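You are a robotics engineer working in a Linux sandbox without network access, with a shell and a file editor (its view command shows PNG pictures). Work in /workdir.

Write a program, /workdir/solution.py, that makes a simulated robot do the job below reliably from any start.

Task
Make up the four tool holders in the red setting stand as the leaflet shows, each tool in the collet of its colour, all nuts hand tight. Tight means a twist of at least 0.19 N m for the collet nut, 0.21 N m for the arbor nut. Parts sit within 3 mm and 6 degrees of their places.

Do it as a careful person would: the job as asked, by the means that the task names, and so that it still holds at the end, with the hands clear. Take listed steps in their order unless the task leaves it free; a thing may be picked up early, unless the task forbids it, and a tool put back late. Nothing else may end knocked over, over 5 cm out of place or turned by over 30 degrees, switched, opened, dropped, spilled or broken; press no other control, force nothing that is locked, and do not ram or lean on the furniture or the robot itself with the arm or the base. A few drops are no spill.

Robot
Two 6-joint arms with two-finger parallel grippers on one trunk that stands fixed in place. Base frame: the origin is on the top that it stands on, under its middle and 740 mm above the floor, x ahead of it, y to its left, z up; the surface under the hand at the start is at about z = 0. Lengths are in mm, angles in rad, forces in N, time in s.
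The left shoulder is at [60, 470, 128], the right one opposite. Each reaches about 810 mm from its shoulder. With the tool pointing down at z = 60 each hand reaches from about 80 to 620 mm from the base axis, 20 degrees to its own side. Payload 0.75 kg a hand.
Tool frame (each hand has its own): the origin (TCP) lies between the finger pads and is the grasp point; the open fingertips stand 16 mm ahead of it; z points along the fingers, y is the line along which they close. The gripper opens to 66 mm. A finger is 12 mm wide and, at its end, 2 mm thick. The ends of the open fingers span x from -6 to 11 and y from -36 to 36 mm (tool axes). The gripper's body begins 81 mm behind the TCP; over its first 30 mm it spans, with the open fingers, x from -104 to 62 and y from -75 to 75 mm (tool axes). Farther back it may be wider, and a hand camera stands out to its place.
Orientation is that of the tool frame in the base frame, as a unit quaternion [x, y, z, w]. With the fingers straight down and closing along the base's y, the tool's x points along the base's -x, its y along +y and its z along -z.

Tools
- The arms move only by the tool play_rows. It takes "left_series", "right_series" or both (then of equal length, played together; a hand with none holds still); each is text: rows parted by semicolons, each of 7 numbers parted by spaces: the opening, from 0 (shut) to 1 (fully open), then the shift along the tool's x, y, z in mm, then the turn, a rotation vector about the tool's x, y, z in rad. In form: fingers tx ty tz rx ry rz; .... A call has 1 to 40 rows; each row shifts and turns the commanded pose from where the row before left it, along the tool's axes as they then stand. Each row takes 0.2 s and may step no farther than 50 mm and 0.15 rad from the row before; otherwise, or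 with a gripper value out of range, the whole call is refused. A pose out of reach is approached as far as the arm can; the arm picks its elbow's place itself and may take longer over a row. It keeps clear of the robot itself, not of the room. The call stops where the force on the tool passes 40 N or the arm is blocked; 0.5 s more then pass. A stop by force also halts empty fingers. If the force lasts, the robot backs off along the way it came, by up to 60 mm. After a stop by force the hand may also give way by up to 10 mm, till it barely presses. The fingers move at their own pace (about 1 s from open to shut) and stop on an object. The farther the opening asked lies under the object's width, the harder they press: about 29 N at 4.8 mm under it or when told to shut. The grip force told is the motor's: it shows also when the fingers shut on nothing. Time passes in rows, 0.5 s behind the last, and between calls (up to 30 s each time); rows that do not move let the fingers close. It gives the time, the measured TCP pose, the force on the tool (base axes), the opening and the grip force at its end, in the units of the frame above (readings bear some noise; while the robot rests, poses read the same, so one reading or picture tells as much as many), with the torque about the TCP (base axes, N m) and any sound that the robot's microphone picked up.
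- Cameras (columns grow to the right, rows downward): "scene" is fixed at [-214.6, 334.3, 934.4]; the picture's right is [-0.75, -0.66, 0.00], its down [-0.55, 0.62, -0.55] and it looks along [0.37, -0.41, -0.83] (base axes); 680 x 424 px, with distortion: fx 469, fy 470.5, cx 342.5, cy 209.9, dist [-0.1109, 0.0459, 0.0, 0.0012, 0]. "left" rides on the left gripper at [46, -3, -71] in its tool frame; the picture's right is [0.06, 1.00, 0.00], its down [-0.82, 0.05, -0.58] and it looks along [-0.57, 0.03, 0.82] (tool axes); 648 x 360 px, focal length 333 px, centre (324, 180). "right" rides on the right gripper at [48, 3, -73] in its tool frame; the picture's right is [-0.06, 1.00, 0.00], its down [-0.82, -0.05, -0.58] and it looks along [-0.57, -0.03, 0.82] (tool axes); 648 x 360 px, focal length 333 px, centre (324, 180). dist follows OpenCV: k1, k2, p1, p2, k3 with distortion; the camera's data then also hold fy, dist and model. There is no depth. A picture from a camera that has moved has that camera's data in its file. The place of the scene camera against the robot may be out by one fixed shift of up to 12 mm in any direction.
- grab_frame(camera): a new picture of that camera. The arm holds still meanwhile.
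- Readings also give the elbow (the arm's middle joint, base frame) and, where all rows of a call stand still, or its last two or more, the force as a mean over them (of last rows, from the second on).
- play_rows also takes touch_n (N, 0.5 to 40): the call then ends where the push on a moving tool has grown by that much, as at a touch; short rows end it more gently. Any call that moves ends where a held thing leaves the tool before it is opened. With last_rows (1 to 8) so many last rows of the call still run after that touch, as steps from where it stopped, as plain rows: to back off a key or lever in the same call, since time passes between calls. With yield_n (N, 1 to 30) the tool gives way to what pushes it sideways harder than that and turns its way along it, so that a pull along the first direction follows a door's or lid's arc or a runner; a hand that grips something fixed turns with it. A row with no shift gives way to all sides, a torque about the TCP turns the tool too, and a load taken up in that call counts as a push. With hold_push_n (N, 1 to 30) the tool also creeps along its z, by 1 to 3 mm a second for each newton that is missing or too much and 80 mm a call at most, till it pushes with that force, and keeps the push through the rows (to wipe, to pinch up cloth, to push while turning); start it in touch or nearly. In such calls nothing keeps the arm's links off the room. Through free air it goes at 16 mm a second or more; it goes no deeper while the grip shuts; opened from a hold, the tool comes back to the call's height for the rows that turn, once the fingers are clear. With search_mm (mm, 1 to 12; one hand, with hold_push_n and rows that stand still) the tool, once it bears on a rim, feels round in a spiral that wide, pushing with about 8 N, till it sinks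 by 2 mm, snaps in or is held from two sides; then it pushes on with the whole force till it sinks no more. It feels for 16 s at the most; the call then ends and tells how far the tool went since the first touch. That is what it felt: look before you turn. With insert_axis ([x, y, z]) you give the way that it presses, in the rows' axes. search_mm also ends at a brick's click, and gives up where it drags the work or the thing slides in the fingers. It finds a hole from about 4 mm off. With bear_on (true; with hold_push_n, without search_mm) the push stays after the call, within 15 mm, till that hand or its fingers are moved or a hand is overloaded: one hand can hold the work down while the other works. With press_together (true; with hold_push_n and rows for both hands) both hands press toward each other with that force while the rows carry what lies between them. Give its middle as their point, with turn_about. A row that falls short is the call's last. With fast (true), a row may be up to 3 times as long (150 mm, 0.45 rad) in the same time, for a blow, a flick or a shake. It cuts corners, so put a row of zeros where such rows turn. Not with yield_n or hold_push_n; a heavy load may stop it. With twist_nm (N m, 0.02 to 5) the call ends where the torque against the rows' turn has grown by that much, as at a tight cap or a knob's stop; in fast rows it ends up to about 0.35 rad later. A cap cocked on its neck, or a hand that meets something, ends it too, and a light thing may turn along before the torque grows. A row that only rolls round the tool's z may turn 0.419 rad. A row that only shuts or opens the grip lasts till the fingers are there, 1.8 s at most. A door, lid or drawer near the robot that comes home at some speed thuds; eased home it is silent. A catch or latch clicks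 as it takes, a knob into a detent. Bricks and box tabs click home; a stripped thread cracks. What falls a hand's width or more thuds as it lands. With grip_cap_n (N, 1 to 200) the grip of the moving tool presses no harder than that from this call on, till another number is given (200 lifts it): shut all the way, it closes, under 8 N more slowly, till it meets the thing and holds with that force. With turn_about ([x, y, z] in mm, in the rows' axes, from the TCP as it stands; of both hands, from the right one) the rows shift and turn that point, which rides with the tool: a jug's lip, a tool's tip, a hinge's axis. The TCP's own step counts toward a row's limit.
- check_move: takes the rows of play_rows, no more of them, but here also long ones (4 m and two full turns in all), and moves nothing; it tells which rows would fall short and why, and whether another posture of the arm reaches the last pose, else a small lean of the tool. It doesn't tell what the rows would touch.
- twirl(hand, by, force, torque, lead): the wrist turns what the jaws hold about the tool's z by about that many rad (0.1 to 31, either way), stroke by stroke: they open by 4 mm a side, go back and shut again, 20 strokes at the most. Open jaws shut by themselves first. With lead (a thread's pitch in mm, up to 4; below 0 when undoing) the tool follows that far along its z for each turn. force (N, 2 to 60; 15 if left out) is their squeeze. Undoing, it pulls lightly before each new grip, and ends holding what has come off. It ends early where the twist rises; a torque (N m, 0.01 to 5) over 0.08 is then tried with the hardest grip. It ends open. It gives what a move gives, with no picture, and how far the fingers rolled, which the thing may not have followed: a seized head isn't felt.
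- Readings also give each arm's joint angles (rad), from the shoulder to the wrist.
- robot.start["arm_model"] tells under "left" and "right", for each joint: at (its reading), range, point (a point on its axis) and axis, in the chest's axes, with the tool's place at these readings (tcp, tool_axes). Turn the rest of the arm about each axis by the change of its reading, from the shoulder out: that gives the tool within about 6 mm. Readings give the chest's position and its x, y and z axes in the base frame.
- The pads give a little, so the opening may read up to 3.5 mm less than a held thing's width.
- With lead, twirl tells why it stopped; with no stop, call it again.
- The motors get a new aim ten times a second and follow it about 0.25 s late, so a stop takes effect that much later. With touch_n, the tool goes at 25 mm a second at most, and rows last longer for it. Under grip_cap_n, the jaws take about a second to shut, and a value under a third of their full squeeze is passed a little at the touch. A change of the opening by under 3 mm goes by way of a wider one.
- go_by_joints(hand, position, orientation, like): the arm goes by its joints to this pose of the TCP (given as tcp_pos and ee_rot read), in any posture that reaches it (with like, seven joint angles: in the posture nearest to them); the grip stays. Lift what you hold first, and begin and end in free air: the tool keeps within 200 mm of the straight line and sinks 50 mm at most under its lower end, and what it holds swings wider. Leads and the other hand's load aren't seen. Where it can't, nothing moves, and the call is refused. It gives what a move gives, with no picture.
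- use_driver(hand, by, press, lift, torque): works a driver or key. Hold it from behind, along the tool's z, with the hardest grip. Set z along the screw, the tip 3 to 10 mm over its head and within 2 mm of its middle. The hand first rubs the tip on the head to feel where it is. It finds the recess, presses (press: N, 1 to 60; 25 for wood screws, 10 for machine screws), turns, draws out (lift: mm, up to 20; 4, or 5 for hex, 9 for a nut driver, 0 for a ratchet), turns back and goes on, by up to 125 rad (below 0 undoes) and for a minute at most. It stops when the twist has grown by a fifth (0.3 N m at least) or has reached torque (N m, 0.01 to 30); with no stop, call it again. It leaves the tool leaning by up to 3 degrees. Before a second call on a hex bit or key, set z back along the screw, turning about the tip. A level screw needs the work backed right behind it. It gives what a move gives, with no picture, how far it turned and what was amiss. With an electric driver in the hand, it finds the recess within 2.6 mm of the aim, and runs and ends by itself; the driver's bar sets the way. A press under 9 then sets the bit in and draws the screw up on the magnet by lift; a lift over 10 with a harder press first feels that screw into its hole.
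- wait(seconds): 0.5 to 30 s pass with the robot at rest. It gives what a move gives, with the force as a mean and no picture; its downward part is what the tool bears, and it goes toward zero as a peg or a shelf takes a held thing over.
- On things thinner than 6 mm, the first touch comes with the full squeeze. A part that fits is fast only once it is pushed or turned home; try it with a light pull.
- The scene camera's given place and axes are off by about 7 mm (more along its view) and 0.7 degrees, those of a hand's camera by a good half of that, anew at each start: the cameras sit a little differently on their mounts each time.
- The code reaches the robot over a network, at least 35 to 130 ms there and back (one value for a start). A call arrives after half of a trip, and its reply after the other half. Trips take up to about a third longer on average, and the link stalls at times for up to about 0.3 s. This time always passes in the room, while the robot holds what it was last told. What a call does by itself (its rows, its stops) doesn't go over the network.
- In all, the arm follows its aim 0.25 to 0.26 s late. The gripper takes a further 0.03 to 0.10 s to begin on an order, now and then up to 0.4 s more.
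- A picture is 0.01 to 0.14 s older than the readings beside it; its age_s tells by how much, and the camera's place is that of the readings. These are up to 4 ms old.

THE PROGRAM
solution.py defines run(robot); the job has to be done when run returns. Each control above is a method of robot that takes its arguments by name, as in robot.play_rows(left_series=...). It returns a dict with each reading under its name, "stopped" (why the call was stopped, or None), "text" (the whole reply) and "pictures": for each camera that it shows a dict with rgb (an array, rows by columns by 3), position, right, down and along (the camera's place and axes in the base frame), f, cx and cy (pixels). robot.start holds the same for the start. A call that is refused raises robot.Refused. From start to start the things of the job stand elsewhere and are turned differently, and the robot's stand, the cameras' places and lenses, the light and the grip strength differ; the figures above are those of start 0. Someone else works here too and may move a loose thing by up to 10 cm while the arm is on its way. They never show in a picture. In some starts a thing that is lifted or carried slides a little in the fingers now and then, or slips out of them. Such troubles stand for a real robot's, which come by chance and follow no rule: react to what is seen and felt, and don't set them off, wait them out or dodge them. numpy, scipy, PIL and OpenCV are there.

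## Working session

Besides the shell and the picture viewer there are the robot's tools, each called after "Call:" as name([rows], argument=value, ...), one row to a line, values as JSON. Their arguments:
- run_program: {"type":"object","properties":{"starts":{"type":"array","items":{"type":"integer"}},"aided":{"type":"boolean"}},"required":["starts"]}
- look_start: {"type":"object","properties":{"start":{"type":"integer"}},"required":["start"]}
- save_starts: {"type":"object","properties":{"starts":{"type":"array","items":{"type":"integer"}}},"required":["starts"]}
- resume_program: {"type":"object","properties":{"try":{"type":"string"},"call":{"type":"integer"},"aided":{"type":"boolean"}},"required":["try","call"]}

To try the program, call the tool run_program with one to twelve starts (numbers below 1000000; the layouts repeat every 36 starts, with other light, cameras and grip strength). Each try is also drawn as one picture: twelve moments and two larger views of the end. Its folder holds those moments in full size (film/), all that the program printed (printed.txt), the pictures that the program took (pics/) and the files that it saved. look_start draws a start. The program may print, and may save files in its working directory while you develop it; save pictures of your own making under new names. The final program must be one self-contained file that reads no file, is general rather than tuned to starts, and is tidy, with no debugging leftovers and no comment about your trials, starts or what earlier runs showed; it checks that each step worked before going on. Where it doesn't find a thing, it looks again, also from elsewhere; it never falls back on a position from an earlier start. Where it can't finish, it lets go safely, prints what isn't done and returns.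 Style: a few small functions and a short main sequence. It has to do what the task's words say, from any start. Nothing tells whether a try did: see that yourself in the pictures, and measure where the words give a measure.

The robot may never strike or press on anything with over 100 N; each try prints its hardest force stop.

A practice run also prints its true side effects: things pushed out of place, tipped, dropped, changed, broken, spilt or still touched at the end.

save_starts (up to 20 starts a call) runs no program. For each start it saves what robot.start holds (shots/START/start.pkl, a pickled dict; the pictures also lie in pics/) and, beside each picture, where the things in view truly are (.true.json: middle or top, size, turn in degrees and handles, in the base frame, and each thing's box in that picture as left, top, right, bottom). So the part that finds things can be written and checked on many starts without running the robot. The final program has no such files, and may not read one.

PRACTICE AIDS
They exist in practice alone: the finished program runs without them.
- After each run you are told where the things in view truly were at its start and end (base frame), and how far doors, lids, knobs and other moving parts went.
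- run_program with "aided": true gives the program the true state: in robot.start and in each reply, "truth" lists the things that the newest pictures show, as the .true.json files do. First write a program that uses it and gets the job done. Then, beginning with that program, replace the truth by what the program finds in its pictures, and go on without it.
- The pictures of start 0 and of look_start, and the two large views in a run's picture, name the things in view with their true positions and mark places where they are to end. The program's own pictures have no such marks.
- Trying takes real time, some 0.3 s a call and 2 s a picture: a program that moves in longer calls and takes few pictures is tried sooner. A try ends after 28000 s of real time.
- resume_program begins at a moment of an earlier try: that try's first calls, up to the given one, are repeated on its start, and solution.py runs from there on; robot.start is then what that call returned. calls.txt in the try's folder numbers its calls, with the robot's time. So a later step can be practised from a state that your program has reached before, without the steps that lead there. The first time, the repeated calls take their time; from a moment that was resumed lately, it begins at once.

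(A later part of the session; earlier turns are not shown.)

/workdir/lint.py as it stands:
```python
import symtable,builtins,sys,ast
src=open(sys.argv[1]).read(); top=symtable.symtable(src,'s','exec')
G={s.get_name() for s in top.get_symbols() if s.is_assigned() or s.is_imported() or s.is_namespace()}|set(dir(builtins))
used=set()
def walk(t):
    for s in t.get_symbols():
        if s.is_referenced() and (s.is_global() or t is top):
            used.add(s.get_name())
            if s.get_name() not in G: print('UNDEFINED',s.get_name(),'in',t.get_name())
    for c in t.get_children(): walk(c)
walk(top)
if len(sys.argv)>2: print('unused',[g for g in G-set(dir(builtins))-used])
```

View /workdir/tmp/a.png

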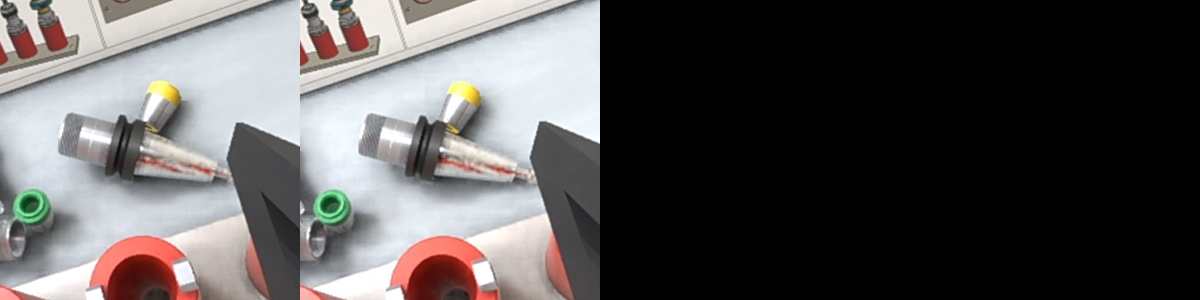

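```bash
cd /workdir; ls; wc -l src/*.py dev/*.py; cat build.sh
```

```text
build.sh
crop.py
dev
ed.py
last.sh
lg.sh
lib.py
lint.py
loads.py
mont.py
off.py
pics
rect.py
runs
shots
show.py
showlog.py
solution.py
src
start0
t1.py
t10.py
t11.py
t12.py
t13.py
t14.py
t15.py
t16.py
t17.py
t18.py
t19.py
t2.py
t20.py
t21.py
t22.py
t23.py
t24.py
t25.py
t26.py
t27.py
t28.py
t29.py
t3.py
t30.py
t31.py
t32.py
t33.py
t34.py
t35.py
t36.py
t37.py
t38.py
t39.py
t4.py
t40.py
t5.py
t6.py
t7.py
t8.py
t9.py
tmp
truths.py
    99 src/a_geometry.py
   224 src/b_solids.py
   213 src/c_vision.py
   210 src/d_arm.py
   166 src/e_room.py
   277 src/f_cell.py
    95 src/g_find.py
   203 src/h_parts.py
   159 src/i_plan.py
   369 src/j_work.py
    54 dev/common.py
    23 dev/e1.py
    29 dev/e2.py
     8 dev/e3.py
    76 dev/hooks.py
    58 dev/k0.py
    26 dev/r1.py
    22 dev/r2.py
     8 dev/r3.py
    26 dev/r4.py
    35 dev/r5.py
    15 dev/r6.py
    23 dev/v0.py
  2418 total
#!/bin/sh
cd /workdir; cat src/[a-z]_*.py > lib.py; cat lib.py dev/hooks.py "$@" > solution.py; python lint.py solution.py
```

```bash
cd /workdir; cat src/a_*.py src/b_*.py src/c_*.py
```

```text
"""Makes up the four tool holders in the red setting stand.

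Both arms first calibrate their joints and hand cameras on the stand and survey the table. Each part is then
looked at from close by, carried to its place in the leaflet's order and checked there.
Lengths are in mm, angles in rad. A pose is a 4 x 4 matrix; a part's z runs along its axis, upward when fitted.
"""
import cv2
import numpy as np
from scipy.optimize import least_squares
from scipy.spatial.transform import Rotation

X, Y, Z = 0, 1, 2
UP = np.array([0.0, 0.0, 1.0])


class Trouble(Exception):
    """A step did not work."""


# ---------------------------------------------------------------- poses

def spin(axis, angle):
    """Pose(s) turned about one axis."""
    i, j = (axis + 1) % 3, (axis + 2) % 3
    pose = np.zeros(np.shape(angle) + (4, 4))
    pose[..., axis, axis] = pose[..., 3, 3] = 1
    pose[..., i, i] = pose[..., j, j] = np.cos(angle)
    pose[..., j, i] = np.sin(angle)
    pose[..., i, j] = -np.sin(angle)
    return pose


def shift(vector):
    pose = np.tile(np.eye(4), np.shape(vector)[:-1] + (1, 1))
    pose[..., :3, 3] = vector
    return pose


def inverse(pose):
    return np.linalg.inv(pose)


def place(pose):
    return pose[..., :3, 3]


def carried(pose, points):
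    """Points of a frame, given in the frame's parent."""
    return points @ np.swapaxes(pose[..., :3, :3], -1, -2) + pose[..., None, :3, 3]


def to_twist(pose):
    """A pose as rotation vector and shift."""
    return np.concatenate([Rotation.from_matrix(pose[..., :3, :3]).as_rotvec(), place(pose)], -1)


def from_twist(twist):
    pose = shift(twist[..., 3:])
    pose[..., :3, :3] = Rotation.from_rotvec(twist[..., :3]).as_matrix()
    return pose


def length(vector):
    return np.linalg.norm(vector, axis=-1)


def unit(vector):
    return vector / (length(vector)[..., None] + 1e-12)


def pointing(point, axis):
    """Pose(s) at a point with z along an axis."""
    axis = np.asarray(axis, float)
    lean = np.arctan2(length(axis[..., :2]), axis[..., 2])
    return shift(point) @ spin(Z, np.arctan2(axis[..., 1], axis[..., 0])) @ spin(Y, lean)


def grid(*axes):
    """All combinations of the given values, one per row."""
    return np.stack(np.meshgrid(*axes, indexing="ij"), -1).reshape(-1, len(axes)).astype(float)


def span(low, high, step):
    return np.linspace(low, high, int(np.ceil(abs(high - low) / step)) + 1)


def circle(count):
    return np.arange(count) * 2 * np.pi / count


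def spread(rows, count):
    """So many of the rows, as far from each other as can be by their first three columns."""
    chosen, distance = [0], length(rows[:, :3] - rows[0, :3])
    while len(chosen) < count:
        chosen.append(distance.argmax())
        distance = np.minimum(distance, length(rows[:, :3] - rows[chosen[-1], :3]))
    return rows[chosen]


# ---------------------------------------------------------------- shapes

# Look of each material: hue and its tolerance (degrees), range of saturation, range of brightness (table = 1).
MATERIALS = {
    "any": (0, 999, -1, 9, -1, 99),
    "steel": (0, 999, -1, 9, -1, 99),
    "dark": (0, 999, -1, 9, -1, 0.55),
    "white": (0, 999, -1, 0.2, 0.6, 99),
    "red": (4, 14, 0.45, 9, 0.15, 99),
    "wood": (32, 10, 0.22, 0.6, 0.5, 99),
    "yellow": (51, 14, 0.45, 9, 0.45, 99),
    "brass": (40, 15, 0.5, 9, 0.2, 99),
    "green": (115, 45, 0.28, 9, 0.15, 99),
    "teal": (180, 14, 0.25, 9, 0.15, 99),
    "blue": (224, 18, 0.3, 9, 0.15, 99),
}
NAMES = list(MATERIALS)
LOOKS = np.array(list(MATERIALS.values()), np.float32)


class Solid:
    """A turned part. Its outline lists (radius, height, material from there on): outward, up and back in."""

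    def __init__(self, *outline):
        self.start = np.array([corner[:2] for corner in outline], float)
        step = np.roll(self.start, -1, 0) - self.start
        self.size = length(step)
        self.way = unit(step)
        self.normal = self.way[:, ::-1] * [1, -1]
        self.offset = (self.normal * self.start).sum(1)
        self.material = np.array([NAMES.index(corner[2]) for corner in outline])
        self.radius, self.top = self.start.max(0)
        self.bottom = self.start[:, 1].min()
        self.middle = (self.top + self.bottom) / 2
        self.bound = np.hypot(self.radius, self.top - self.middle)
        self.skin = self.surface(2.0)

    def surface(self, step):
        """Points spread over the surface."""
        rings = np.vstack([a + span(0, size, step)[:, None] * way for a, way, size in zip(self.start, self.way, self.size)])
        points = [(r * np.cos(a), r * np.sin(a), h) for r, h in rings for a in circle(int(2 * np.pi * r / step) + 1)]
        return np.array(points)

    def holds(self, points):
        """Whether points lie well inside the material."""
        inside = cv2.erode(cv2.fillPoly(np.zeros((200, 64), np.uint8), [np.round(self.start + [0, 80]).astype(np.int32)], 1), np.ones((5, 5)))
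        return inside[np.clip(points[:, Z] + 80.5, 0, 199).astype(int), np.minimum(length(points[:, :2]) + 0.5, 63).astype(int)] > 0

    def cast(self, eye, rays):
        """Distance to the surface along unit rays (infinite for a miss) and the stretch of the outline that is hit."""
        out, up = self.normal.T
        a, b, c = (rays[:, :2] ** 2).sum(1)[:, None], rays[:, :2] @ eye[:2, None], eye[:2] @ eye[:2]
        u, v = self.offset - up * eye[2], up * rays[:, 2:]
        root = out ** 2 * (b * b - a * c) + 2 * b * u * v + a * u * u + c * v * v
        reach = -(out ** 2 * b + u * v + out * np.sqrt(np.abs(root))) / (out ** 2 * a - v * v + 1e-15)
        r = np.sqrt(np.abs(a * reach ** 2 + 2 * b * reach + c)) - self.start[:, 0]
        h = eye[2] + reach * rays[:, 2:] - self.start[:, 1]
        along = r * self.way[:, 0] + h * self.way[:, 1]
        hit = (root >= -1e-9) & (reach > 0) & (np.abs(r * out + h * up) < 0.01) & (along >= 0) & (along <= self.size)
        reach = np.where(hit, reach, np.inf)
        return reach.min(1), reach.argmin(1)

    def edges(self, eye, step):
        """Points on rims and contours as seen from the eye, their tangents and the two stretches that meet there."""
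        points, tangents, stretches = [], [], []
        for i, ((r, h), (out, up), way) in enumerate(zip(self.start, self.normal, self.way)):
            if r > 0:
                a = circle(int(np.clip(2 * np.pi * r / step, 12, 64)))
                points.append(np.c_[r * np.cos(a), r * np.sin(a), h + 0 * a])
                tangents.append(np.c_[-np.sin(a), np.cos(a), 0 * a])
                stretches.append(np.tile([i, (i - 1) % len(self.start)], (len(a), 1)))
            cosine = (self.offset[i] - up * eye[2]) / (out * length(eye[:2]) + 1e-9)
            if out > 0.3 and abs(cosine) < 1:
                count = int(np.clip(self.size[i] / step, 1, 16))
                line = self.start[i] + (np.arange(count)[:, None] + 0.5) / count * self.size[i] * way
                for a in np.arctan2(eye[1], eye[0]) + np.array([-1, 1]) * np.arccos(cosine):
                    points.append(line[:, [0, 0, 1]] * [np.cos(a), np.sin(a), 1])
                    tangents.append(np.tile(way[[0, 0, 1]] * [np.cos(a), np.sin(a), 1], (count, 1)))
                    stretches.append(np.full((count, 2), i))
        return np.vstack(points), np.vstack(tangents), np.vstack(stretches)


def ring(inner, outer, height, wall, face):
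    """A ring; its radii are given at the bottom and at the top."""
    return Solid((inner[0], 0, face), (outer[0], 0, wall), (outer[1], height, face), (inner[1], height, wall))


def holder(*nose):
    """A steep-taper holder; its origin lies on the face of the flange that rests on the pot."""
    return Solid((0, -70, "steel"), (4, -70, "steel"), (5.5, -67, "steel"), (5.5, -63, "steel"), (3.5, -61, "steel"),
                 (3.5, -53, "steel"), (8, -53, "steel"), (16.1, 0, "dark"), (22.75, 0, "dark"), (22.75, 19.9, "dark"),
                 *[(r, h, "steel") for r, h in nose])


def collet(bore, colour):
    return Solid((bore, 0, "steel"), (9.3, 0, "steel"), (12.3, 21, colour), (12.5, 21, colour), (12.5, 30.8, colour),
                 (9.8, 30.8, colour), (9.5, 33.8, colour), (bore + 1.1, 33.8, colour), (bore, 32.5, colour), (bore, 21, "steel"))


def cutter(radius, height, colour, flutes="steel"):
    return Solid((0, 0, "steel"), (radius, 0, "steel"), (radius, 44, colour), (radius, 50.3, "steel"),
                 (radius, 52, flutes), (radius, height, "steel"), (0, height, "steel"))


POT = Solid((8, 13, "red"), (26.66, 13, "red"), (26.66, 83.4, "red"), (26.06, 84, "red"), (17.08, 84, "red"))
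POT_PITCH = 85.0
CHUCK = holder((16, 19.9), (16, 43.5), (15.55, 55.5), (13.55, 55.5), (9.7, 34.2), (0, 34.2))
ARBOR = holder((17.9, 19.9), (17.9, 34.2), (8, 34.2), (8, 71.6), (5.8, 71.6), (5.8, 83.3), (0, 83.3))
COLLET_NUT = Solid((16, 0, "dark"), (21.25, 0, "dark"), (21.25, 16, "dark"), (19.6, 17.7, "dark"), (19.15, 21.6, "dark"),
                   (11, 21.6, "dark"), (11, 16.3, "dark"), (16, 16.3, "dark"))
BRUSH = Solid((9.05, 0, "steel"), (15.5, 0, "teal"), (27.3, 0.5, "any"), (27.4, 12.5, "teal"), (15.5, 14.2, "steel"), (9.1, 14.2, "steel"))
RACK_POT = Solid((8, 10, "any"), (26.5, 10, "any"), (26.5, 80, "white"), (17.3, 80, "any"))
RACK_PITCH = 90.0
SOCKET = ring((6.8, 6.8), (20, 20), 16, "any", "any")


class Kind:
    """A kind of part. Its mark is the material that it is sought by; the mark's middle lies at some height of its axis."""

    def __init__(self, name, solid, count, mark, mark_height):
        self.name, self.solid, self.count, self.mark, self.mark_height = name, solid, count, mark, mark_height
        self.edge_points, self.tangents, self.face_points, self.signs = map(np.float32, zip(*map(self.aspect, span(0.02, 3.12, 0.2))))

    def aspect(self, lean, count=40):
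        """The part as seen at an angle to its axis: edge points, their tangents, and points on (+) and off (-) its mark."""
        eye = np.array([300 * np.sin(lean), 0, 300 * np.cos(lean) + self.mark_height])
        points, tangents, _ = self.solid.edges(eye, 3.0)
        seen = self.solid.cast(eye, unit(points - eye))[0] > length(points - eye) - 1.5
        edges = spread(np.c_[points, tangents][seen], count)
        faces = np.vstack([self.solid.skin, self.solid.skin * [1.3, 1.3, 1]])
        reach, stretch = self.solid.cast(eye, unit(faces - eye))
        seen = reach > length(faces - eye) - 1
        marked = np.isfinite(reach) & (self.solid.material[stretch] == NAMES.index(self.mark))
        on = faces[seen & marked] if np.any(seen & marked) else self.mark_height * UP[None]
        faces = np.vstack([spread(on, 12), spread(faces[seen & ~marked], 12)])
        return edges[:, :3] - self.mark_height * UP, edges[:, 3:], faces - self.mark_height * UP, np.repeat([1 / 12, -1 / 12], 12)


KINDS = {kind.name: kind for kind in [
    Kind("brush", BRUSH, 1, "teal", 12),
    Kind("arbor nut", ring((7.2, 6.35), (15.2, 15.55), 13.8, "red", "red"), 1, "red", 10),
    Kind("yellow collet", collet(4.3, "yellow"), 1, "yellow", 28),
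    Kind("blue collet", collet(5.3, "blue"), 1, "blue", 28),
    Kind("green collet", collet(6.3, "green"), 1, "green", 28),
    Kind("collet nut", COLLET_NUT, 3, "dark", 14),
    Kind("washer", ring((8.6, 8.3), (17.7, 17.9), 9, "steel", "white"), 1, "white", 8),
    Kind("spacer", ring((8.7, 9.1), (15.05, 14.6), 15.9, "brass", "steel"), 1, "brass", 10),
    Kind("reamer", cutter(5, 100, "blue"), 1, "blue", 47),
    Kind("end mill", cutter(6, 83, "green"), 1, "green", 47),
    Kind("drill", cutter(4, 95, "yellow", "brass"), 1, "yellow", 47),
    Kind("arbor", ARBOR, 1, "dark", 10),
    Kind("chuck", CHUCK, 3, "dark", 10),
]}
HOLDERS, NUTS = ("chuck", "arbor"), ("collet nut", "arbor nut")
COLLETS, CUTTERS = ("yellow collet", "blue collet", "green collet"), ("drill", "reamer", "end mill")

# Heights of the parts' origins over the table: when fitted, and when the fingers let go of them or begin to screw.
SEATED = {**dict.fromkeys(HOLDERS, 84), **dict.fromkeys(COLLETS + CUTTERS, 118),
          "collet nut": 131, "spacer": 118, "brush": 134, "washer": 148, "arbor nut": 157}
LET_GO = {**SEATED, **dict.fromkeys(HOLDERS, 99), **dict.fromkeys(COLLETS, 125), "collet nut": 137, "arbor nut": 165}
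KEY_HEIGHT = 7.0
WEIGHTS = {"chuck": 5.5, "arbor": 6.0, "collet nut": 1.2}


class Thing:
    """A solid at a pose."""

    def __init__(self, name, solid, pose):
        self.name, self.solid, self.pose = name, solid, pose
        self.fitted = self.turned = False

    @property
    def centre(self):
        return place(self.pose) + self.solid.middle * self.axis

    @property
    def axis(self):
        return self.pose[:3, Z]

    def at(self, pose):
        return Thing(self.name, self.solid, pose)

    def skin(self):
        return carried(self.pose, self.solid.skin)

    def top(self):
        return self.skin()[:, Z].max()

    def underside(self):
        return self.skin()[:, Z].min()

    @property
    def foot(self):
        """The point of the axis that enters first."""
        return place(self.pose) + self.solid.bottom * self.axis


def overlap(thing, others):
    """Whether a thing takes up room that another one has."""
    for other in others:
        if length(other.centre - thing.centre) < thing.solid.bound + other.solid.bound:
            between = inverse(other.pose) @ thing.pose
            inside = other.solid.holds(carried(between, thing.solid.skin)), thing.solid.holds(carried(inverse(between), other.solid.skin))
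            if max(map(np.mean, inside)) > 0.08 or other.solid is thing.solid and length(other.centre - thing.centre) < 15:
                return True
    return False


def first_hits(things, eye, rays):
    """For each ray: distance, number of the thing (-1 for none), stretch and material of the first surface."""
    reach = np.full(len(rays), np.inf)
    which, stretch, material = np.full(len(rays), -1), np.full(len(rays), -1), np.zeros(len(rays), int)
    for number, thing in enumerate(things):
        offset = thing.centre - eye
        near = np.flatnonzero(offset @ offset - np.maximum(rays @ offset, 0) ** 2 < thing.solid.bound ** 2)
        if len(near):
            turn = thing.pose[:3, :3]
            distance, hit = thing.solid.cast((eye - place(thing.pose)) @ turn, rays[near] @ turn)
            nearer = distance < reach[near]
            near, hit = near[nearer], hit[nearer]
            reach[near], which[near], stretch[near], material[near] = distance[nearer], number, hit, thing.solid.material[hit]
    return reach, which, stretch, material


# ---------------------------------------------------------------- pictures

WIDTH, HEIGHT = 648, 360
# Outline of a finger as its camera sees it: tool x, y beyond half the opening, z.
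FINGER_OUTLINE = np.array([[18.5, 27.8, -40], [8.2, 0.3, 16], [-1.5, -0.3, 16], [-21.2, 4.4, -50]])


# Plans of the table have rows along x and columns along y.
PLAN_CORNER, PLAN_SHAPE, PLAN_CELL = np.array([-120.0, -860.0]), (440, 820), 2.0


def plan_cells(points):
    index = np.clip(np.round((points[..., :2] - PLAN_CORNER) / PLAN_CELL), 0, np.array(PLAN_SHAPE) - 1).astype(int)
    return index[..., 0], index[..., 1]


def plan_points(marked, height):
    """The marked cells of a plan as points on a level."""
    cells = np.argwhere(marked)
    return np.c_[cells * PLAN_CELL + PLAN_CORNER, np.full(len(cells), height)]


def likeness(hsv, material):
    """How well colours fit materials (by number), from 0 to 1."""
    hue, tolerance, pale, rich, dim, bright = np.moveaxis(LOOKS[material], -1, 0)
    h, s, v = np.moveaxis(hsv, -1, 0)
    margin = np.minimum((tolerance - np.abs((h - hue + 180) % 360 - 180)) / 8, np.minimum(s - pale, rich - s) / 0.2)
    return np.clip(0.5 + np.minimum(margin, np.minimum(v - dim, bright - v) / 0.2), 0, 1)


def sample(image, pixels):
    """Values of a picture between its pixels; these come as a table of rows and columns."""
    return cv2.remap(image, pixels.astype(np.float32), None, cv2.INTER_LINEAR, borderMode=cv2.BORDER_REPLICATE)


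class View:
    """A hand camera's picture. Its pose follows the arm's calibration."""

    def __init__(self, arm, rgb, reading, gap):
        self.arm, self.rgb, self.reading, self.gap = arm, rgb, reading, gap
        self.update()

    def update(self):
        self.tool = self.arm.tool_at(self.reading + self.arm.offsets)
        self.pose = self.tool @ self.arm.mount
        self.eye = place(self.pose)
        self.free = self.arm.lens.between_fingers(self.arm.mount, self.gap)

    def project(self, points):
        return self.arm.lens.project((points - self.eye) @ self.pose[:3, :3])

    def rays(self, pixels):
        return self.arm.lens.rays(pixels) @ self.pose[:3, :3].T

    def on_level(self, pixels, height):
        rays = self.rays(pixels)
        return self.eye + rays * ((height - self.eye[Z]) / np.minimum(rays[..., 2:], -0.01))

    def shows(self, pixels):
        return lookup(self.free, pixels)

    def hsv(self, colours):
        return cv2.cvtColor((colours / self.arm.lens.grey).astype(np.float32), cv2.COLOR_RGB2HSV)

    def mask(self, material):
        return likeness(self.hsv(self.rgb), NAMES.index(material))

    def plan(self, image, height):
        """A picture of this view, laid onto a level; zero where it is not seen or too far off."""
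        lens = self.arm.lens
        level = np.array([[0, PLAN_CELL, PLAN_CORNER[X]], [PLAN_CELL, 0, PLAN_CORNER[Y]], [0, 0, height], [0, 0, 1]])
        onto = np.array([[lens.focal, 0, lens.centre[0]], [0, lens.focal, lens.centre[1]], [0, 0, 1]]) @ inverse(self.pose)[:3] @ level
        plan = cv2.warpPerspective(image.astype(np.float32), onto, PLAN_SHAPE[::-1], flags=cv2.INTER_LINEAR | cv2.WARP_INVERSE_MAP)
        rows, columns = np.ogrid[:PLAN_SHAPE[0], :PLAN_SHAPE[1]]
        below = (self.eye[:2] - PLAN_CORNER) / PLAN_CELL
        near = (rows - below[X]) ** 2 + (columns - below[Y]) ** 2 < (1.6 * (self.eye[Z] - height) / PLAN_CELL) ** 2
        return plan * (near & (onto[2, 0] * columns + onto[2, 1] * rows + onto[2, 2] > 0))


def lookup(mask, pixels):
    """A picture mask at pixels; those outside take the values of its border."""
    column, row = np.moveaxis(np.clip(np.round(pixels), 0, [WIDTH - 1, HEIGHT - 1]).astype(int), -1, 0)
    return mask[row, column]


class Lens:
    def __init__(self, picture):
        self.focal = picture["f"]
        self.centre = np.array([picture["cx"], picture["cy"]]) - 0.5
        self.grey = np.full(3, 170.0)

    def project(self, points):
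        depth = points[..., 2:]
        return np.where(depth > 5, points[..., :2] / np.maximum(depth, 5) * self.focal + self.centre, -1e4)

    def rays(self, pixels):
        flat = (pixels - self.centre) / self.focal
        return unit(np.concatenate([flat, np.ones_like(flat[..., :1])], -1))

    def finger_corners(self, mount, gap, side):
        return self.project(carried(inverse(mount), (FINGER_OUTLINE + [0, gap / 2, 0]) * [1, side, 1]))

    def between_fingers(self, mount, gap):
        """The part of the picture that the fingers leave free."""
        free = np.zeros((HEIGHT, WIDTH), np.uint8)
        free[3:-3, 3:-3] = 1
        for side in (-1, 1):
            outer, upper, lower, inner = self.finger_corners(mount, gap, side)
            wedge = np.array([upper + 900 * unit(outer - upper), upper, lower, lower + 900 * unit(inner - lower)], np.int32)
            cv2.fillPoly(free, [wedge], 0)
            cv2.polylines(free, [wedge], True, 0, 9)
        return free.astype(bool)

    def balance(self, views):
        """Takes the table's grey as the measure of colour and brightness."""
        colours = np.vstack([view.rgb[::4, ::4][view.free[::4, ::4]] for view in views]).astype(float)
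        plain = colours[(np.ptp(colours, axis=1) < 0.25 * colours.max(1)) & (colours.max(1) > 70)]
        self.grey = np.median(plain, axis=0)


def visible_edges(view, things, others):
    """Edge points of the things in a view, a step across each (a pixel, or more from close by) and the materials on either side."""
    points, tangents, stretches, owners = [], [], [], []
    for number, thing in enumerate(things):
        eye = carried(inverse(thing.pose), view.eye[None])[0]
        p, t, s = thing.solid.edges(eye, 4 * max(110, length(thing.centre - view.eye)) / view.arm.lens.focal)
        points.append(carried(thing.pose, p))
        tangents.append(t @ thing.pose[:3, :3].T)
        stretches.append(s)
        owners.append(np.full(len(p), number))
    points, tangents, stretches, owners = map(np.concatenate, (points, tangents, stretches, owners))
    pixels = view.project(points)
    across = unit(view.project(points + 0.1 * tangents) - pixels)[:, ::-1] * [1, -1]
    across *= np.maximum(1, 110 / length(points - view.eye))[:, None]
    shown = view.shows(pixels)
    points, stretches, owners, pixels, across = (a[shown] for a in (points, stretches, owners, pixels, across))
    beside = pixels + np.array([-2.2, -0.3, 0.3, 2.2])[:, None, None] * across
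    _, which, stretch, material = (a.reshape(4, -1) for a in first_hits(things + others, view.eye, view.rays(beside).reshape(-1, 3)))
    face = which * 100 + stretch
    borders = ((which[1:3] == owners) & (stretch[1:3, :, None] == stretches).any(2)).any(0) & (face[1] != face[2])
    outline = (which[1] != which[2]) | (material[1] != material[2])
    wide = (face[0] == face[1]) & (face[2] == face[3])
    keep = borders & (wide | outline & (material[0] == material[1]) & (material[2] == material[3]))
    return points[keep], across[keep], material[[0, 3]].T[keep]


def find_edges(view, pixels, across, materials, window):
    """Seeks the picture's edge across each expected one: how far off it lies (pixels) and how sure it is (0 to 1)."""
    steps = np.arange(-window - 2.5, window + 2.6, 0.5)
    line = pixels[:, None] + steps[:, None] * across[:, None]
    along = across[:, None, ::-1] * [1, -1]
    colours = sum(sample(view.rgb, line + k * along).astype(np.float32) for k in (-1, 0, 1)) / 3
    slope = length(colours[:, 2:] - colours[:, :-2]) / view.arm.lens.grey.mean()
    before, peak, after = slope[:, 2:-4], slope[:, 3:-3], slope[:, 4:-2]
    hsv = view.hsv(colours)
    first, second = likeness(hsv, materials[:, :1]), likeness(hsv, materials[:, 1:])
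    distinct = (materials > NAMES.index("steel")) & (materials[:, :1] != materials[:, 1:])
    sure = peak ** 2 / (peak ** 2 + 0.08 ** 2) * (peak >= before) * (peak >= after) * view.shows(line[:, 4:-4])
    sure *= first[:, :-8] * second[:, 8:] * (1 - 0.7 * distinct[:, :1] * first[:, 8:]) * (1 - 0.7 * distinct[:, 1:] * second[:, :-8])
    best = np.arange(len(pixels)), (sure * peak ** 0.3 * np.exp(-0.5 * (steps[4:-4] / window) ** 2)).argmax(1)
    fine = 0.25 * (after - before)[best] / np.maximum(2 * peak - before - after, 1e-6)[best]
    return steps[4:-4][best[1]] + np.clip(fine, -0.25, 0.25), sure[best]


def edge_equations(view, pose, points, across):
    """Pixel positions of points fixed to a pose, and how these move across their edges with the pose's twist."""
    seen = carried(inverse(view.pose) @ pose, points)
    pixels = view.arm.lens.project(seen)
    pull = np.c_[across, -(across * seen[:, :2]).sum(1) / seen[:, 2]] * view.arm.lens.focal / seen[:, 2:]
    pull = pull @ view.pose[:3, :3].T @ pose[:3, :3]
    return pixels, np.c_[np.cross(points, pull), pull]


def fit_edges(views, things, others, pose, doubt, windows):
    """Moves things, as one body with the given pose, onto their edges in the views.

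    The doubt is the covariance of the pose's twist. Returns the new pose, the information that the pictures give
    on it and the share of the expected edges that was found.
    """
    guess, prior = pose, np.linalg.inv(doubt)
    information, share = np.zeros((6, 6)), 0.0
    for window in windows:
        moved = [thing.at(pose @ inverse(guess) @ thing.pose) for thing in things]
        found = []
        for view in views:
            points, across, materials = visible_edges(view, moved, others)
            if len(points):
                pixels = view.project(points)
                off, sure = find_edges(view, pixels, across, materials, window)
                found.append((view, carried(inverse(pose), points), across / length(across)[:, None] ** 2, pixels + off[:, None] * across, sure))
        if sum(len(entry[1]) for entry in found) < 10:
            return guess, np.zeros((6, 6)), 0.0
        for step in range(4):
            misses, slopes = [], []
            for view, points, across, goal, _ in found:
                pixels, slope = edge_equations(view, pose, points, across)
                misses.append(((goal - pixels) * across).sum(1))
                slopes.append(slope)
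            miss, slope, sure = np.concatenate(misses), np.vstack(slopes), np.concatenate([entry[4] for entry in found])
            scale = max(0.5, window / (1 + 1.5 * step))
            weight = sure / (1 + (miss / scale) ** 2) ** 2 / (1 + scale) ** 2
            information = slope.T @ (slope * weight[:, None])
            pull = slope.T @ (weight * miss) - prior @ to_twist(inverse(guess) @ pose)
            pose = pose @ from_twist(np.linalg.solve(information + prior, pull))
        share = np.mean(sure * (np.abs(miss) < 1.2))
    return pose, information, share


def doubt_of(turn, move):
    """Covariance of a twist from the standard errors of its turn and its shift."""
    return np.diag(np.r_[np.broadcast_to(turn, 3), np.broadcast_to(move, 3)].astype(float) ** 2)
```

```bash
cd /workdir; cat src/d_*.py src/e_*.py
```

```text
# ---------------------------------------------------------------- arms

UPPER_ARM, FOREARM, HAND = np.array([59.55, 0, 300.0]), 300.0, 199.9
ELBOW_SET = np.arctan2(UPPER_ARM[X], UPPER_ARM[Z])
# The joints stay in these ranges, clear of their stops, a straight elbow and a straight wrist.
JOINT_LOW = np.array([-2.2, -1.6, 0.42, -2.9, 0.2, -2.95])
JOINT_HIGH = np.array([2.2, 1.17, 2.9, 2.9, 2.14, 2.95])
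FRICTION = np.array([0.005, 0.0085, 0.009, 0.003, 0.003, 0.005])   # how far each joint trails its command
STIFFNESS = np.array([43.0, 265.0, 227.0, 40.0, 37.0, 20.0])          # N m for each rad
OPEN = 66.0


def link_poses(joints):
    """Poses of the forearm and of the tool in the shoulder's frame."""
    q = np.moveaxis(joints, -1, 0)
    forearm = spin(Z, q[0]) @ spin(Y, q[1]) @ shift(UPPER_ARM) @ spin(Y, q[2])
    return forearm, forearm @ shift(FOREARM * UP) @ spin(Z, q[3]) @ spin(Y, q[4]) @ spin(Z, q[5]) @ shift(HAND * UP)


def joints_for(tool):
    """Joints for tool poses in the shoulder's frame; NaN where the wrist is out of reach."""
    wrist = place(tool) - HAND * tool[..., :3, Z]
    out, upper = length(wrist[..., :2]), length(UPPER_ARM)
    cosine = (length(wrist) ** 2 - upper ** 2 - FOREARM ** 2) / (2 * upper * FOREARM)
    bend = np.arccos(np.where((np.abs(cosine) < 1) & (out > 90), cosine, np.nan))
    waist = np.arctan2(wrist[..., Y], wrist[..., X])
    lean = np.arctan2(out, wrist[..., Z]) - np.arctan2(FOREARM * np.sin(bend), upper + FOREARM * np.cos(bend))
    m = spin(Y, -lean - bend) @ spin(Z, -waist) @ tool
    return np.stack([waist, lean - ELBOW_SET, bend + ELBOW_SET, np.arctan2(m[..., 1, 2], m[..., 0, 2]),
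                     np.arccos(np.clip(m[..., 2, 2], -1, 1)), np.arctan2(m[..., 2, 1], -m[..., 2, 0])], -1)


def sag(joints):
    """How far gravity pulls the joints beyond their commands."""
    q = np.moveaxis(joints, -1, 0)
    upper, fore = np.sin(q[1] + ELBOW_SET), np.sin(q[1] + q[2])
    pitch = np.cos(q[1] + q[2]) * np.cos(q[3]) * np.sin(q[4]) + fore * np.cos(q[4])
    return np.stack([0 * fore, 0.010 * upper + 0.009 * fore + 0.003 * pitch, 0.012 * fore + 0.004 * pitch,
                     0 * fore, 0.006 * pitch, 0 * fore], -1)


def sag_by_load(joints, middle):
    """How far each newton of a load at a point of the tool's frame pulls the joints."""
    nudged = joints[..., None, :] + 0.001 * np.eye(7, 6)
    height = carried(link_poses(nudged)[1], middle[None])[..., 0, Z]
    return (height[..., 6:] - height[..., :6]) / STIFFNESS


def straight(start, end, step=12.0):
    """Poses from one to another along a line, the first left out."""
    twist = to_twist(inverse(start) @ end)
    count = int(max(length(twist[3:]) / step, length(twist[:3]) / 0.148)) + 1
    return start @ from_twist(np.linspace(0, 1, count + 1)[1:, None] * twist)


class Arm:
    """One arm with its gripper and camera. Poses and joints are the true ones, as far as the calibration knows them."""

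    def __init__(self, robot, side):
        self.robot, self.side = robot, side
        self.sign = 1 if side == "left" else -1
        self.built_shoulder = np.add(robot.start["arm_model"][side]["point"][1], robot.start["chest position"])
        self.read(robot.start)
        picture = robot.start["pictures"][side]
        camera = shift(picture["position"])
        camera[:3, :3] = Rotation.from_matrix(np.transpose([picture["right"], picture["down"], picture["along"]])).as_matrix()
        self.built_mount = inverse(self.told) @ camera
        self.lens = Lens(picture)
        self.set_errors(np.zeros(15))
        self.opening = OPEN
        self.held, self.in_hand, self.grip = None, None, None
        self.mishaps = np.zeros((0, 6))
        self.forget_command()

    def set_errors(self, errors):
        """Takes the joints' offsets (6), the twist of the camera on its mount (6) and the shoulder's shift (3)."""
        self.errors, self.offsets = errors, errors[:6]
        self.mount = self.built_mount @ from_twist(errors[6:12])
        self.base = shift(self.built_shoulder + errors[12:])

    def read(self, reply):
        self.angles = reply[self.side + "_joint angles"]
        self.reading = np.delete(self.angles, 2) * [-self.sign, 1, 1, -self.sign, 1, -self.sign]
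        self.told = shift(reply[self.side + "_tcp_pos"])
        self.told[:3, :3] = Rotation.from_quat(reply[self.side + "_ee_rot"]).as_matrix()
        self.gap = reply[self.side + "_finger_gap"]
        return reply

    def sag(self, joints):
        if self.held is None:
            return sag(joints)
        return sag(joints) + WEIGHTS.get(self.held.name, 0.5) * sag_by_load(joints, self.held.at(self.in_hand).centre)

    def take(self, thing, in_hand):
        """Notes what the hand holds from now on, if anything."""
        before = self.sag(self.reading)
        self.held, self.in_hand = thing, in_hand
        self.bias = self.bias + before - self.sag(self.reading)

    def forget_command(self):
        """Assumes the command that would hold the arm where it is."""
        self.bias = -self.sag(self.reading)
        self.command, self.command_known = self.reading + self.bias, False

    def renew_command(self):
        """Makes the assumed command the robot's own again. This needs free air around the hand."""
        goal = self.told @ inverse(link_poses(self.reading)[1]) @ link_poses(self.command)[1]
        dbg("renew from", place(self.tool))
        try:
            self.read(self.robot.go_by_joints(hand=self.side, position=place(goal).tolist(), like=list(self.angles),
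                                              orientation=Rotation.from_matrix(goal[:3, :3]).as_quat().tolist()))
            self.command_known = True
        except self.robot.Refused:
            dbg("renew refused")
            pass
        dbg("renew to", place(self.tool))

    def holds(self):
        """Whether the fingers are shut on something as wide as their grip expects."""
        return self.opening == 0 and self.grip.width - 5.5 < self.gap < self.grip.width + 3

    @property
    def load(self):
        """The held part, where it is now."""
        return self.held.at(self.tool @ self.in_hand)

    @property
    def joints(self):
        return self.reading + self.offsets

    @property
    def tool(self):
        return self.tool_at(self.joints)

    def tool_at(self, joints):
        return self.base @ link_poses(joints)[1]

    def solve(self, tool, margin=0.0):
        """Joints for tool poses; NaN where they cannot be reached with a margin."""
        joints = joints_for(inverse(self.base) @ tool)
        reading = joints - self.offsets
        return np.where(((reading > JOINT_LOW + margin) & (reading < JOINT_HIGH - margin)).all(-1)[..., None], joints, np.nan)

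    def row(self, step=np.zeros(6)):
        return " ".join(f"{value:.5f}" for value in (self.opening / OPEN, *step[3:], *step[:3]))

    def rows(self, poses):
        return [self.row(step) for step in to_twist(inverse(poses[:-1]) @ poses[1:])]

    def commanded_poses(self, commands):
        """Poses that lead through commanded joints in steps that are small enough for a row."""
        poses = [link_poses(self.command)[1]]
        for pose in link_poses(commands)[1]:
            poses.extend(straight(poses[-1], pose, 49.0))
        return np.array(poses)

    def allowed(self, poses):
        """Whether the robot finds the way through commanded poses in reach and clear of its own body."""
        rows = self.rows(poses[np.unique(np.linspace(0, len(poses) - 1, 41).astype(int))])
        try:
            return "every row is in reach" in self.robot.check_move(**{self.side + "_series": ";".join(rows)})["text"]
        except self.robot.Refused:
            return False

    def play(self, rows, **options):
        for first in range(0, len(rows), 40):
            reply = self.read(self.robot.play_rows(**{self.side + "_series": ";".join(rows[first:first + 40])}, **options))
            if reply["stopped"]:
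                break
        if reply["stopped"] or options:
            self.forget_command()
        return reply

    def commands_for(self, path):
        """Commands that take the arm through joints, leading each joint by its friction."""
        path = np.vstack([self.joints, path]) - self.offsets
        lead, leads = np.clip((self.command - self.reading - self.bias) / FRICTION, -1, 1), []
        for step in np.diff(path, axis=0):
            lead = np.where(np.abs(step) > 0.001, np.sign(step), lead)
            leads.append(lead * FRICTION)
        return path[1:] + self.bias + self.sag(self.reading) - self.sag(path[1:]) + leads, lead

    def follow(self, path, free=True):
        """Moves through joints and tells whether it got there. In free air the joints' pull is learned anew."""
        start, (commands, lead) = self.reading, self.commands_for(path)
        poses = self.commanded_poses(commands)
        if not self.allowed(poses) or self.play(self.rows(poses))["stopped"]:
            self.mishaps = np.vstack([self.mishaps, path[-1]])
            return False
        self.command = commands[-1]
        self.bias = self.bias + self.sag(start) - self.sag(self.reading)
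        lag = self.command - self.reading
        if free:
            moved = ((self.reading - start) * lead > 0.002) | (np.abs(self.reading - start) > 0.03)
            self.bias = np.clip(np.where(moved, (self.bias + lag - lead * FRICTION) / 2, self.bias), lag - FRICTION, lag + FRICTION)
        return np.abs(lag).max() < 0.25

    def shunned(self, joints):
        """A cost for postures near those at which something went wrong."""
        return 8 * np.exp(-(length(joints[:, None] - self.mishaps) / 0.3) ** 2).sum(1)

    def look(self):
        picture = self.robot.grab_frame(camera=self.side)["pictures"][self.side]
        return View(self, np.ascontiguousarray(picture["rgb"]), self.reading, self.gap)

    def set_opening(self, opening):
        self.opening = float(np.clip(opening, 0, OPEN))
        self.play([self.row()])


# ---------------------------------------------------------------- free space and travel

def box(low, high, step=15):
    """Points on the faces of a box."""
    points = grid(*[span(a, b, step) for a, b in zip(low, high)])
    return points[((points == low) | (points == high)).any(1)]


HAND_POINTS = np.vstack([box((-24, -75, -100), (24, 75, -80), 17),      # rail
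                         box((36, -18, -92), (62, 18, -68), 18),        # camera
                         box((-118, -27, -134), (-45, 27, -98), 19),    # bracket
                         [(45 * np.cos(a), 45 * np.sin(a), z) for a in circle(8) for z in (-140, -180, -220)]])
FINGER_POINTS = np.array([(x, y, z) for z in (16, 8, 0, -10, -22, -35, -48, -60, -72) for wide in [min(1, (16 - z) / 64)]
                          for x in span(-3 - 23 * wide, 9 + 17 * wide, 14) for y in span(0, 3 + 22 * wide, 14)])


def finger_points(opening):
    finger = FINGER_POINTS + [0, opening / 2, 0]
    return np.vstack([finger, finger * [1, -1, 1]])


FOREARM_POINTS = np.array([(40 * np.cos(a), 40 * np.sin(a), z) for a in circle(6) for z in span(100, 300, 50)])


class Heights:
    """How high the table and all that stands on it rise, widened by several margins. None is kept from a given floor."""
    CELL, CORNER, SHAPE = 2.5, np.array([-300.0, -1000.0]), (500, 800)
    MARGINS = np.array([0, 2.5, 5, 10, 15, 25])

    def __init__(self, points, floor=-np.inf):
        top = np.zeros(self.SHAPE, np.float32)
        np.maximum.at(top, self.cells(points), points[:, Z].astype(np.float32))
        top = cv2.morphologyEx(top, cv2.MORPH_CLOSE, np.ones((3, 3), np.uint8))
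        ground = np.minimum(top, floor)
        top[top <= floor] = -99
        layers = [top]
        for more in np.diff(self.MARGINS):
            size = 2 * int(more / self.CELL) + 1
            layers.append(cv2.dilate(layers[-1], cv2.getStructuringElement(cv2.MORPH_ELLIPSE, (size, size))) + np.float32(more))
        self.layers = np.maximum(np.dstack(layers), ground[..., None])

    def cells(self, points):
        index = np.clip(np.round((points[..., :2] - self.CORNER) / self.CELL), 0, np.array(self.SHAPE) - 1).astype(int)
        return index[..., 0], index[..., 1]

    def top(self, points):
        return self.layers[(*self.cells(points), 0)]

    def clearance(self, points):
        """The widest margin that each set of points keeps; below zero where it touches."""
        kept = (points[..., 2:] > self.layers[self.cells(points)]).all(-2).sum(-1)
        return np.r_[-2.5, self.MARGINS][kept]

    def hides(self, eye, points):
        """Whether something stands between the eye and each point."""
        line = points[..., None, :] + np.linspace(0.04, 0.8, 20)[:, None] * (eye - points)[..., None, :]
        return (line[..., Z] < self.top(line)).any(-1)


def disc(x, y, radius, height):
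    points = grid(span(-radius, radius, 4), span(-radius, radius, 4), [height])
    return points[length(points[:, :2]) <= radius] + [x, y, 0]


def body_points(arm, joints):
    forearm, tool = link_poses(joints)
    return np.concatenate([carried(arm.base @ tool, HAND_POINTS), carried(arm.base @ forearm, FOREARM_POINTS)], 1)


def arm_clearance(arm, heights, joints, opening, load=np.zeros((0, 3))):
    """Clearance of the forearm, the hand and the points of a load (in the tool's frame) at each of the joints."""
    ahead = np.vstack([finger_points(opening), load])
    return np.concatenate([np.minimum(heights.clearance(body_points(arm, part)), heights.clearance(carried(arm.tool_at(part), ahead)))
                           for part in np.array_split(joints, len(joints) // 200 + 1)])


def joint_line(corners, step=0.04):
    return np.vstack([corners[:1]] + [np.linspace(a, b, int(np.abs(b - a).max() / step) + 2)[1:] for a, b in zip(corners, corners[1:])])


def paced(path, pace):
    """The joints of a path that lie a row apart; a pace of 1 is the full speed."""
    poses = link_poses(path)[1]
    steps = to_twist(inverse(poses[:-1]) @ poses[1:])
    effort = np.r_[0, np.cumsum(np.maximum(length(steps[:, :3]) / 0.13, length(steps[:, 3:]) / 43) + 1e-9)]
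    marks = np.linspace(0, effort[-1], int(effort[-1] / pace) + 2)[1:]
    return np.transpose([np.interp(marks, effort, column) for column in path.T])


def raised(arm, joints, rise):
    """The same wrist, drawn up and in."""
    tool = arm.tool_at(joints)
    inward = unit((place(arm.base) - place(tool)) * [1, 1, 0])
    options = arm.solve(shift(rise * UP + np.arange(0, 200, 15)[:, None] * inward) @ tool)
    options = options[~np.isnan(options[:, 0])]
    return options[0] if len(options) else joints


def ways(arm, goal):
    """Yields ways to the joints as lists of corners: first the direct ones, then some roundabout ones."""
    start, rng = arm.joints, np.random.default_rng(len(arm.mishaps))
    yield [start, goal]
    for rise in (40, 90, 160):
        first, last = raised(arm, start, rise), raised(arm, goal, rise)
        yield [start, first, last, goal]
        yield [start, first, raised(arm, (first + last) / 2, rise), last, goal]
        yield [start, first, *[np.r_[joints[0], -0.5, 1.5, joints[3:]] for joints in (first, last)], last, goal]
    for _ in range(40):
        first, last = (raised(arm, joints, rng.uniform(20, 160)) for joints in (start, goal))
        middle = first + rng.uniform() * (last - first) + rng.normal([0, -0.3, -0.2, 0, 0, 0], [0.3, 0.3, 0.3, 0.4, 0.4, 0.4])
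        yield [start, first, np.clip(middle, JOINT_LOW + 0.1, JOINT_HIGH - 0.1), last, goal]


def routes(arm, heights, goal):
    """Yields paths to the joints that keep clear of everything: those with room to spare, then the tight ones."""
    load = np.zeros((0, 3)) if arm.held is None else carried(arm.in_hand, arm.held.solid.skin[::15])
    tight = []
    for corners in ways(arm, goal):
        path = joint_line(np.array(corners))
        kept = arm_clearance(arm, heights, path, max(arm.gap, arm.opening), load)
        tool = place(arm.tool_at(path))
        away = length(tool - tool[0]), length(tool - tool[-1])
        wanted = np.minimum(25, np.minimum(kept[0] + away[0] / 5, kept[-1] + away[1] / 5))
        shortfall = np.maximum(wanted - 5 - kept, 0).sum()
        if shortfall == 0:
            yield path
        elif not np.any((kept < 0) & (wanted > 15)):
            tight.append((shortfall + 30 * np.sum(kept < 0) + len(path) / 5, path))
    yield from (path for _, path in sorted(tight, key=lambda entry: entry[0])[:5])


def travel(arm, heights, goal, pace=1.0):
    if not arm.command_known:
        arm.renew_command()
    arm.bias = -arm.sag(arm.reading)
    for path in routes(arm, heights, goal):
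        path = paced(path, pace)
        if arm.allowed(arm.commanded_poses(arm.commands_for(path)[0])):
            if arm.follow(path):
                return
            raise Trouble("the %s arm was stopped on its way" % arm.side)
    arm.mishaps = np.vstack([arm.mishaps, goal])
    raise Trouble("there is no free way for the %s arm" % arm.side)


def glide(arm, goal, step=15.0, free=True):
    """Moves the tool along a line."""
    path = arm.solve(straight(arm.tool, goal, step))
    if np.isnan(path).any() or np.abs(np.diff(np.vstack([arm.joints, path]), axis=0)).max() > 0.8:
        arm.mishaps = np.vstack([arm.mishaps, arm.joints])
        raise Trouble("the %s arm cannot reach" % arm.side)
    if not arm.follow(path, free):
        raise Trouble("the %s hand was stopped" % arm.side)


def settle(arm, goal, tolerance=1.0, point=np.zeros(3), step=15.0):
    """Brings the tool to a pose in free air, correcting till a point of its frame is in place."""
    miss = np.inf
    for _ in range(5):
        glide(arm, goal, step)
        before, miss = miss, length(carried(arm.tool, point[None]) - carried(goal, point[None]))[0]
        if miss < tolerance or miss > max(4, 0.8 * before):
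            break
    return miss
```

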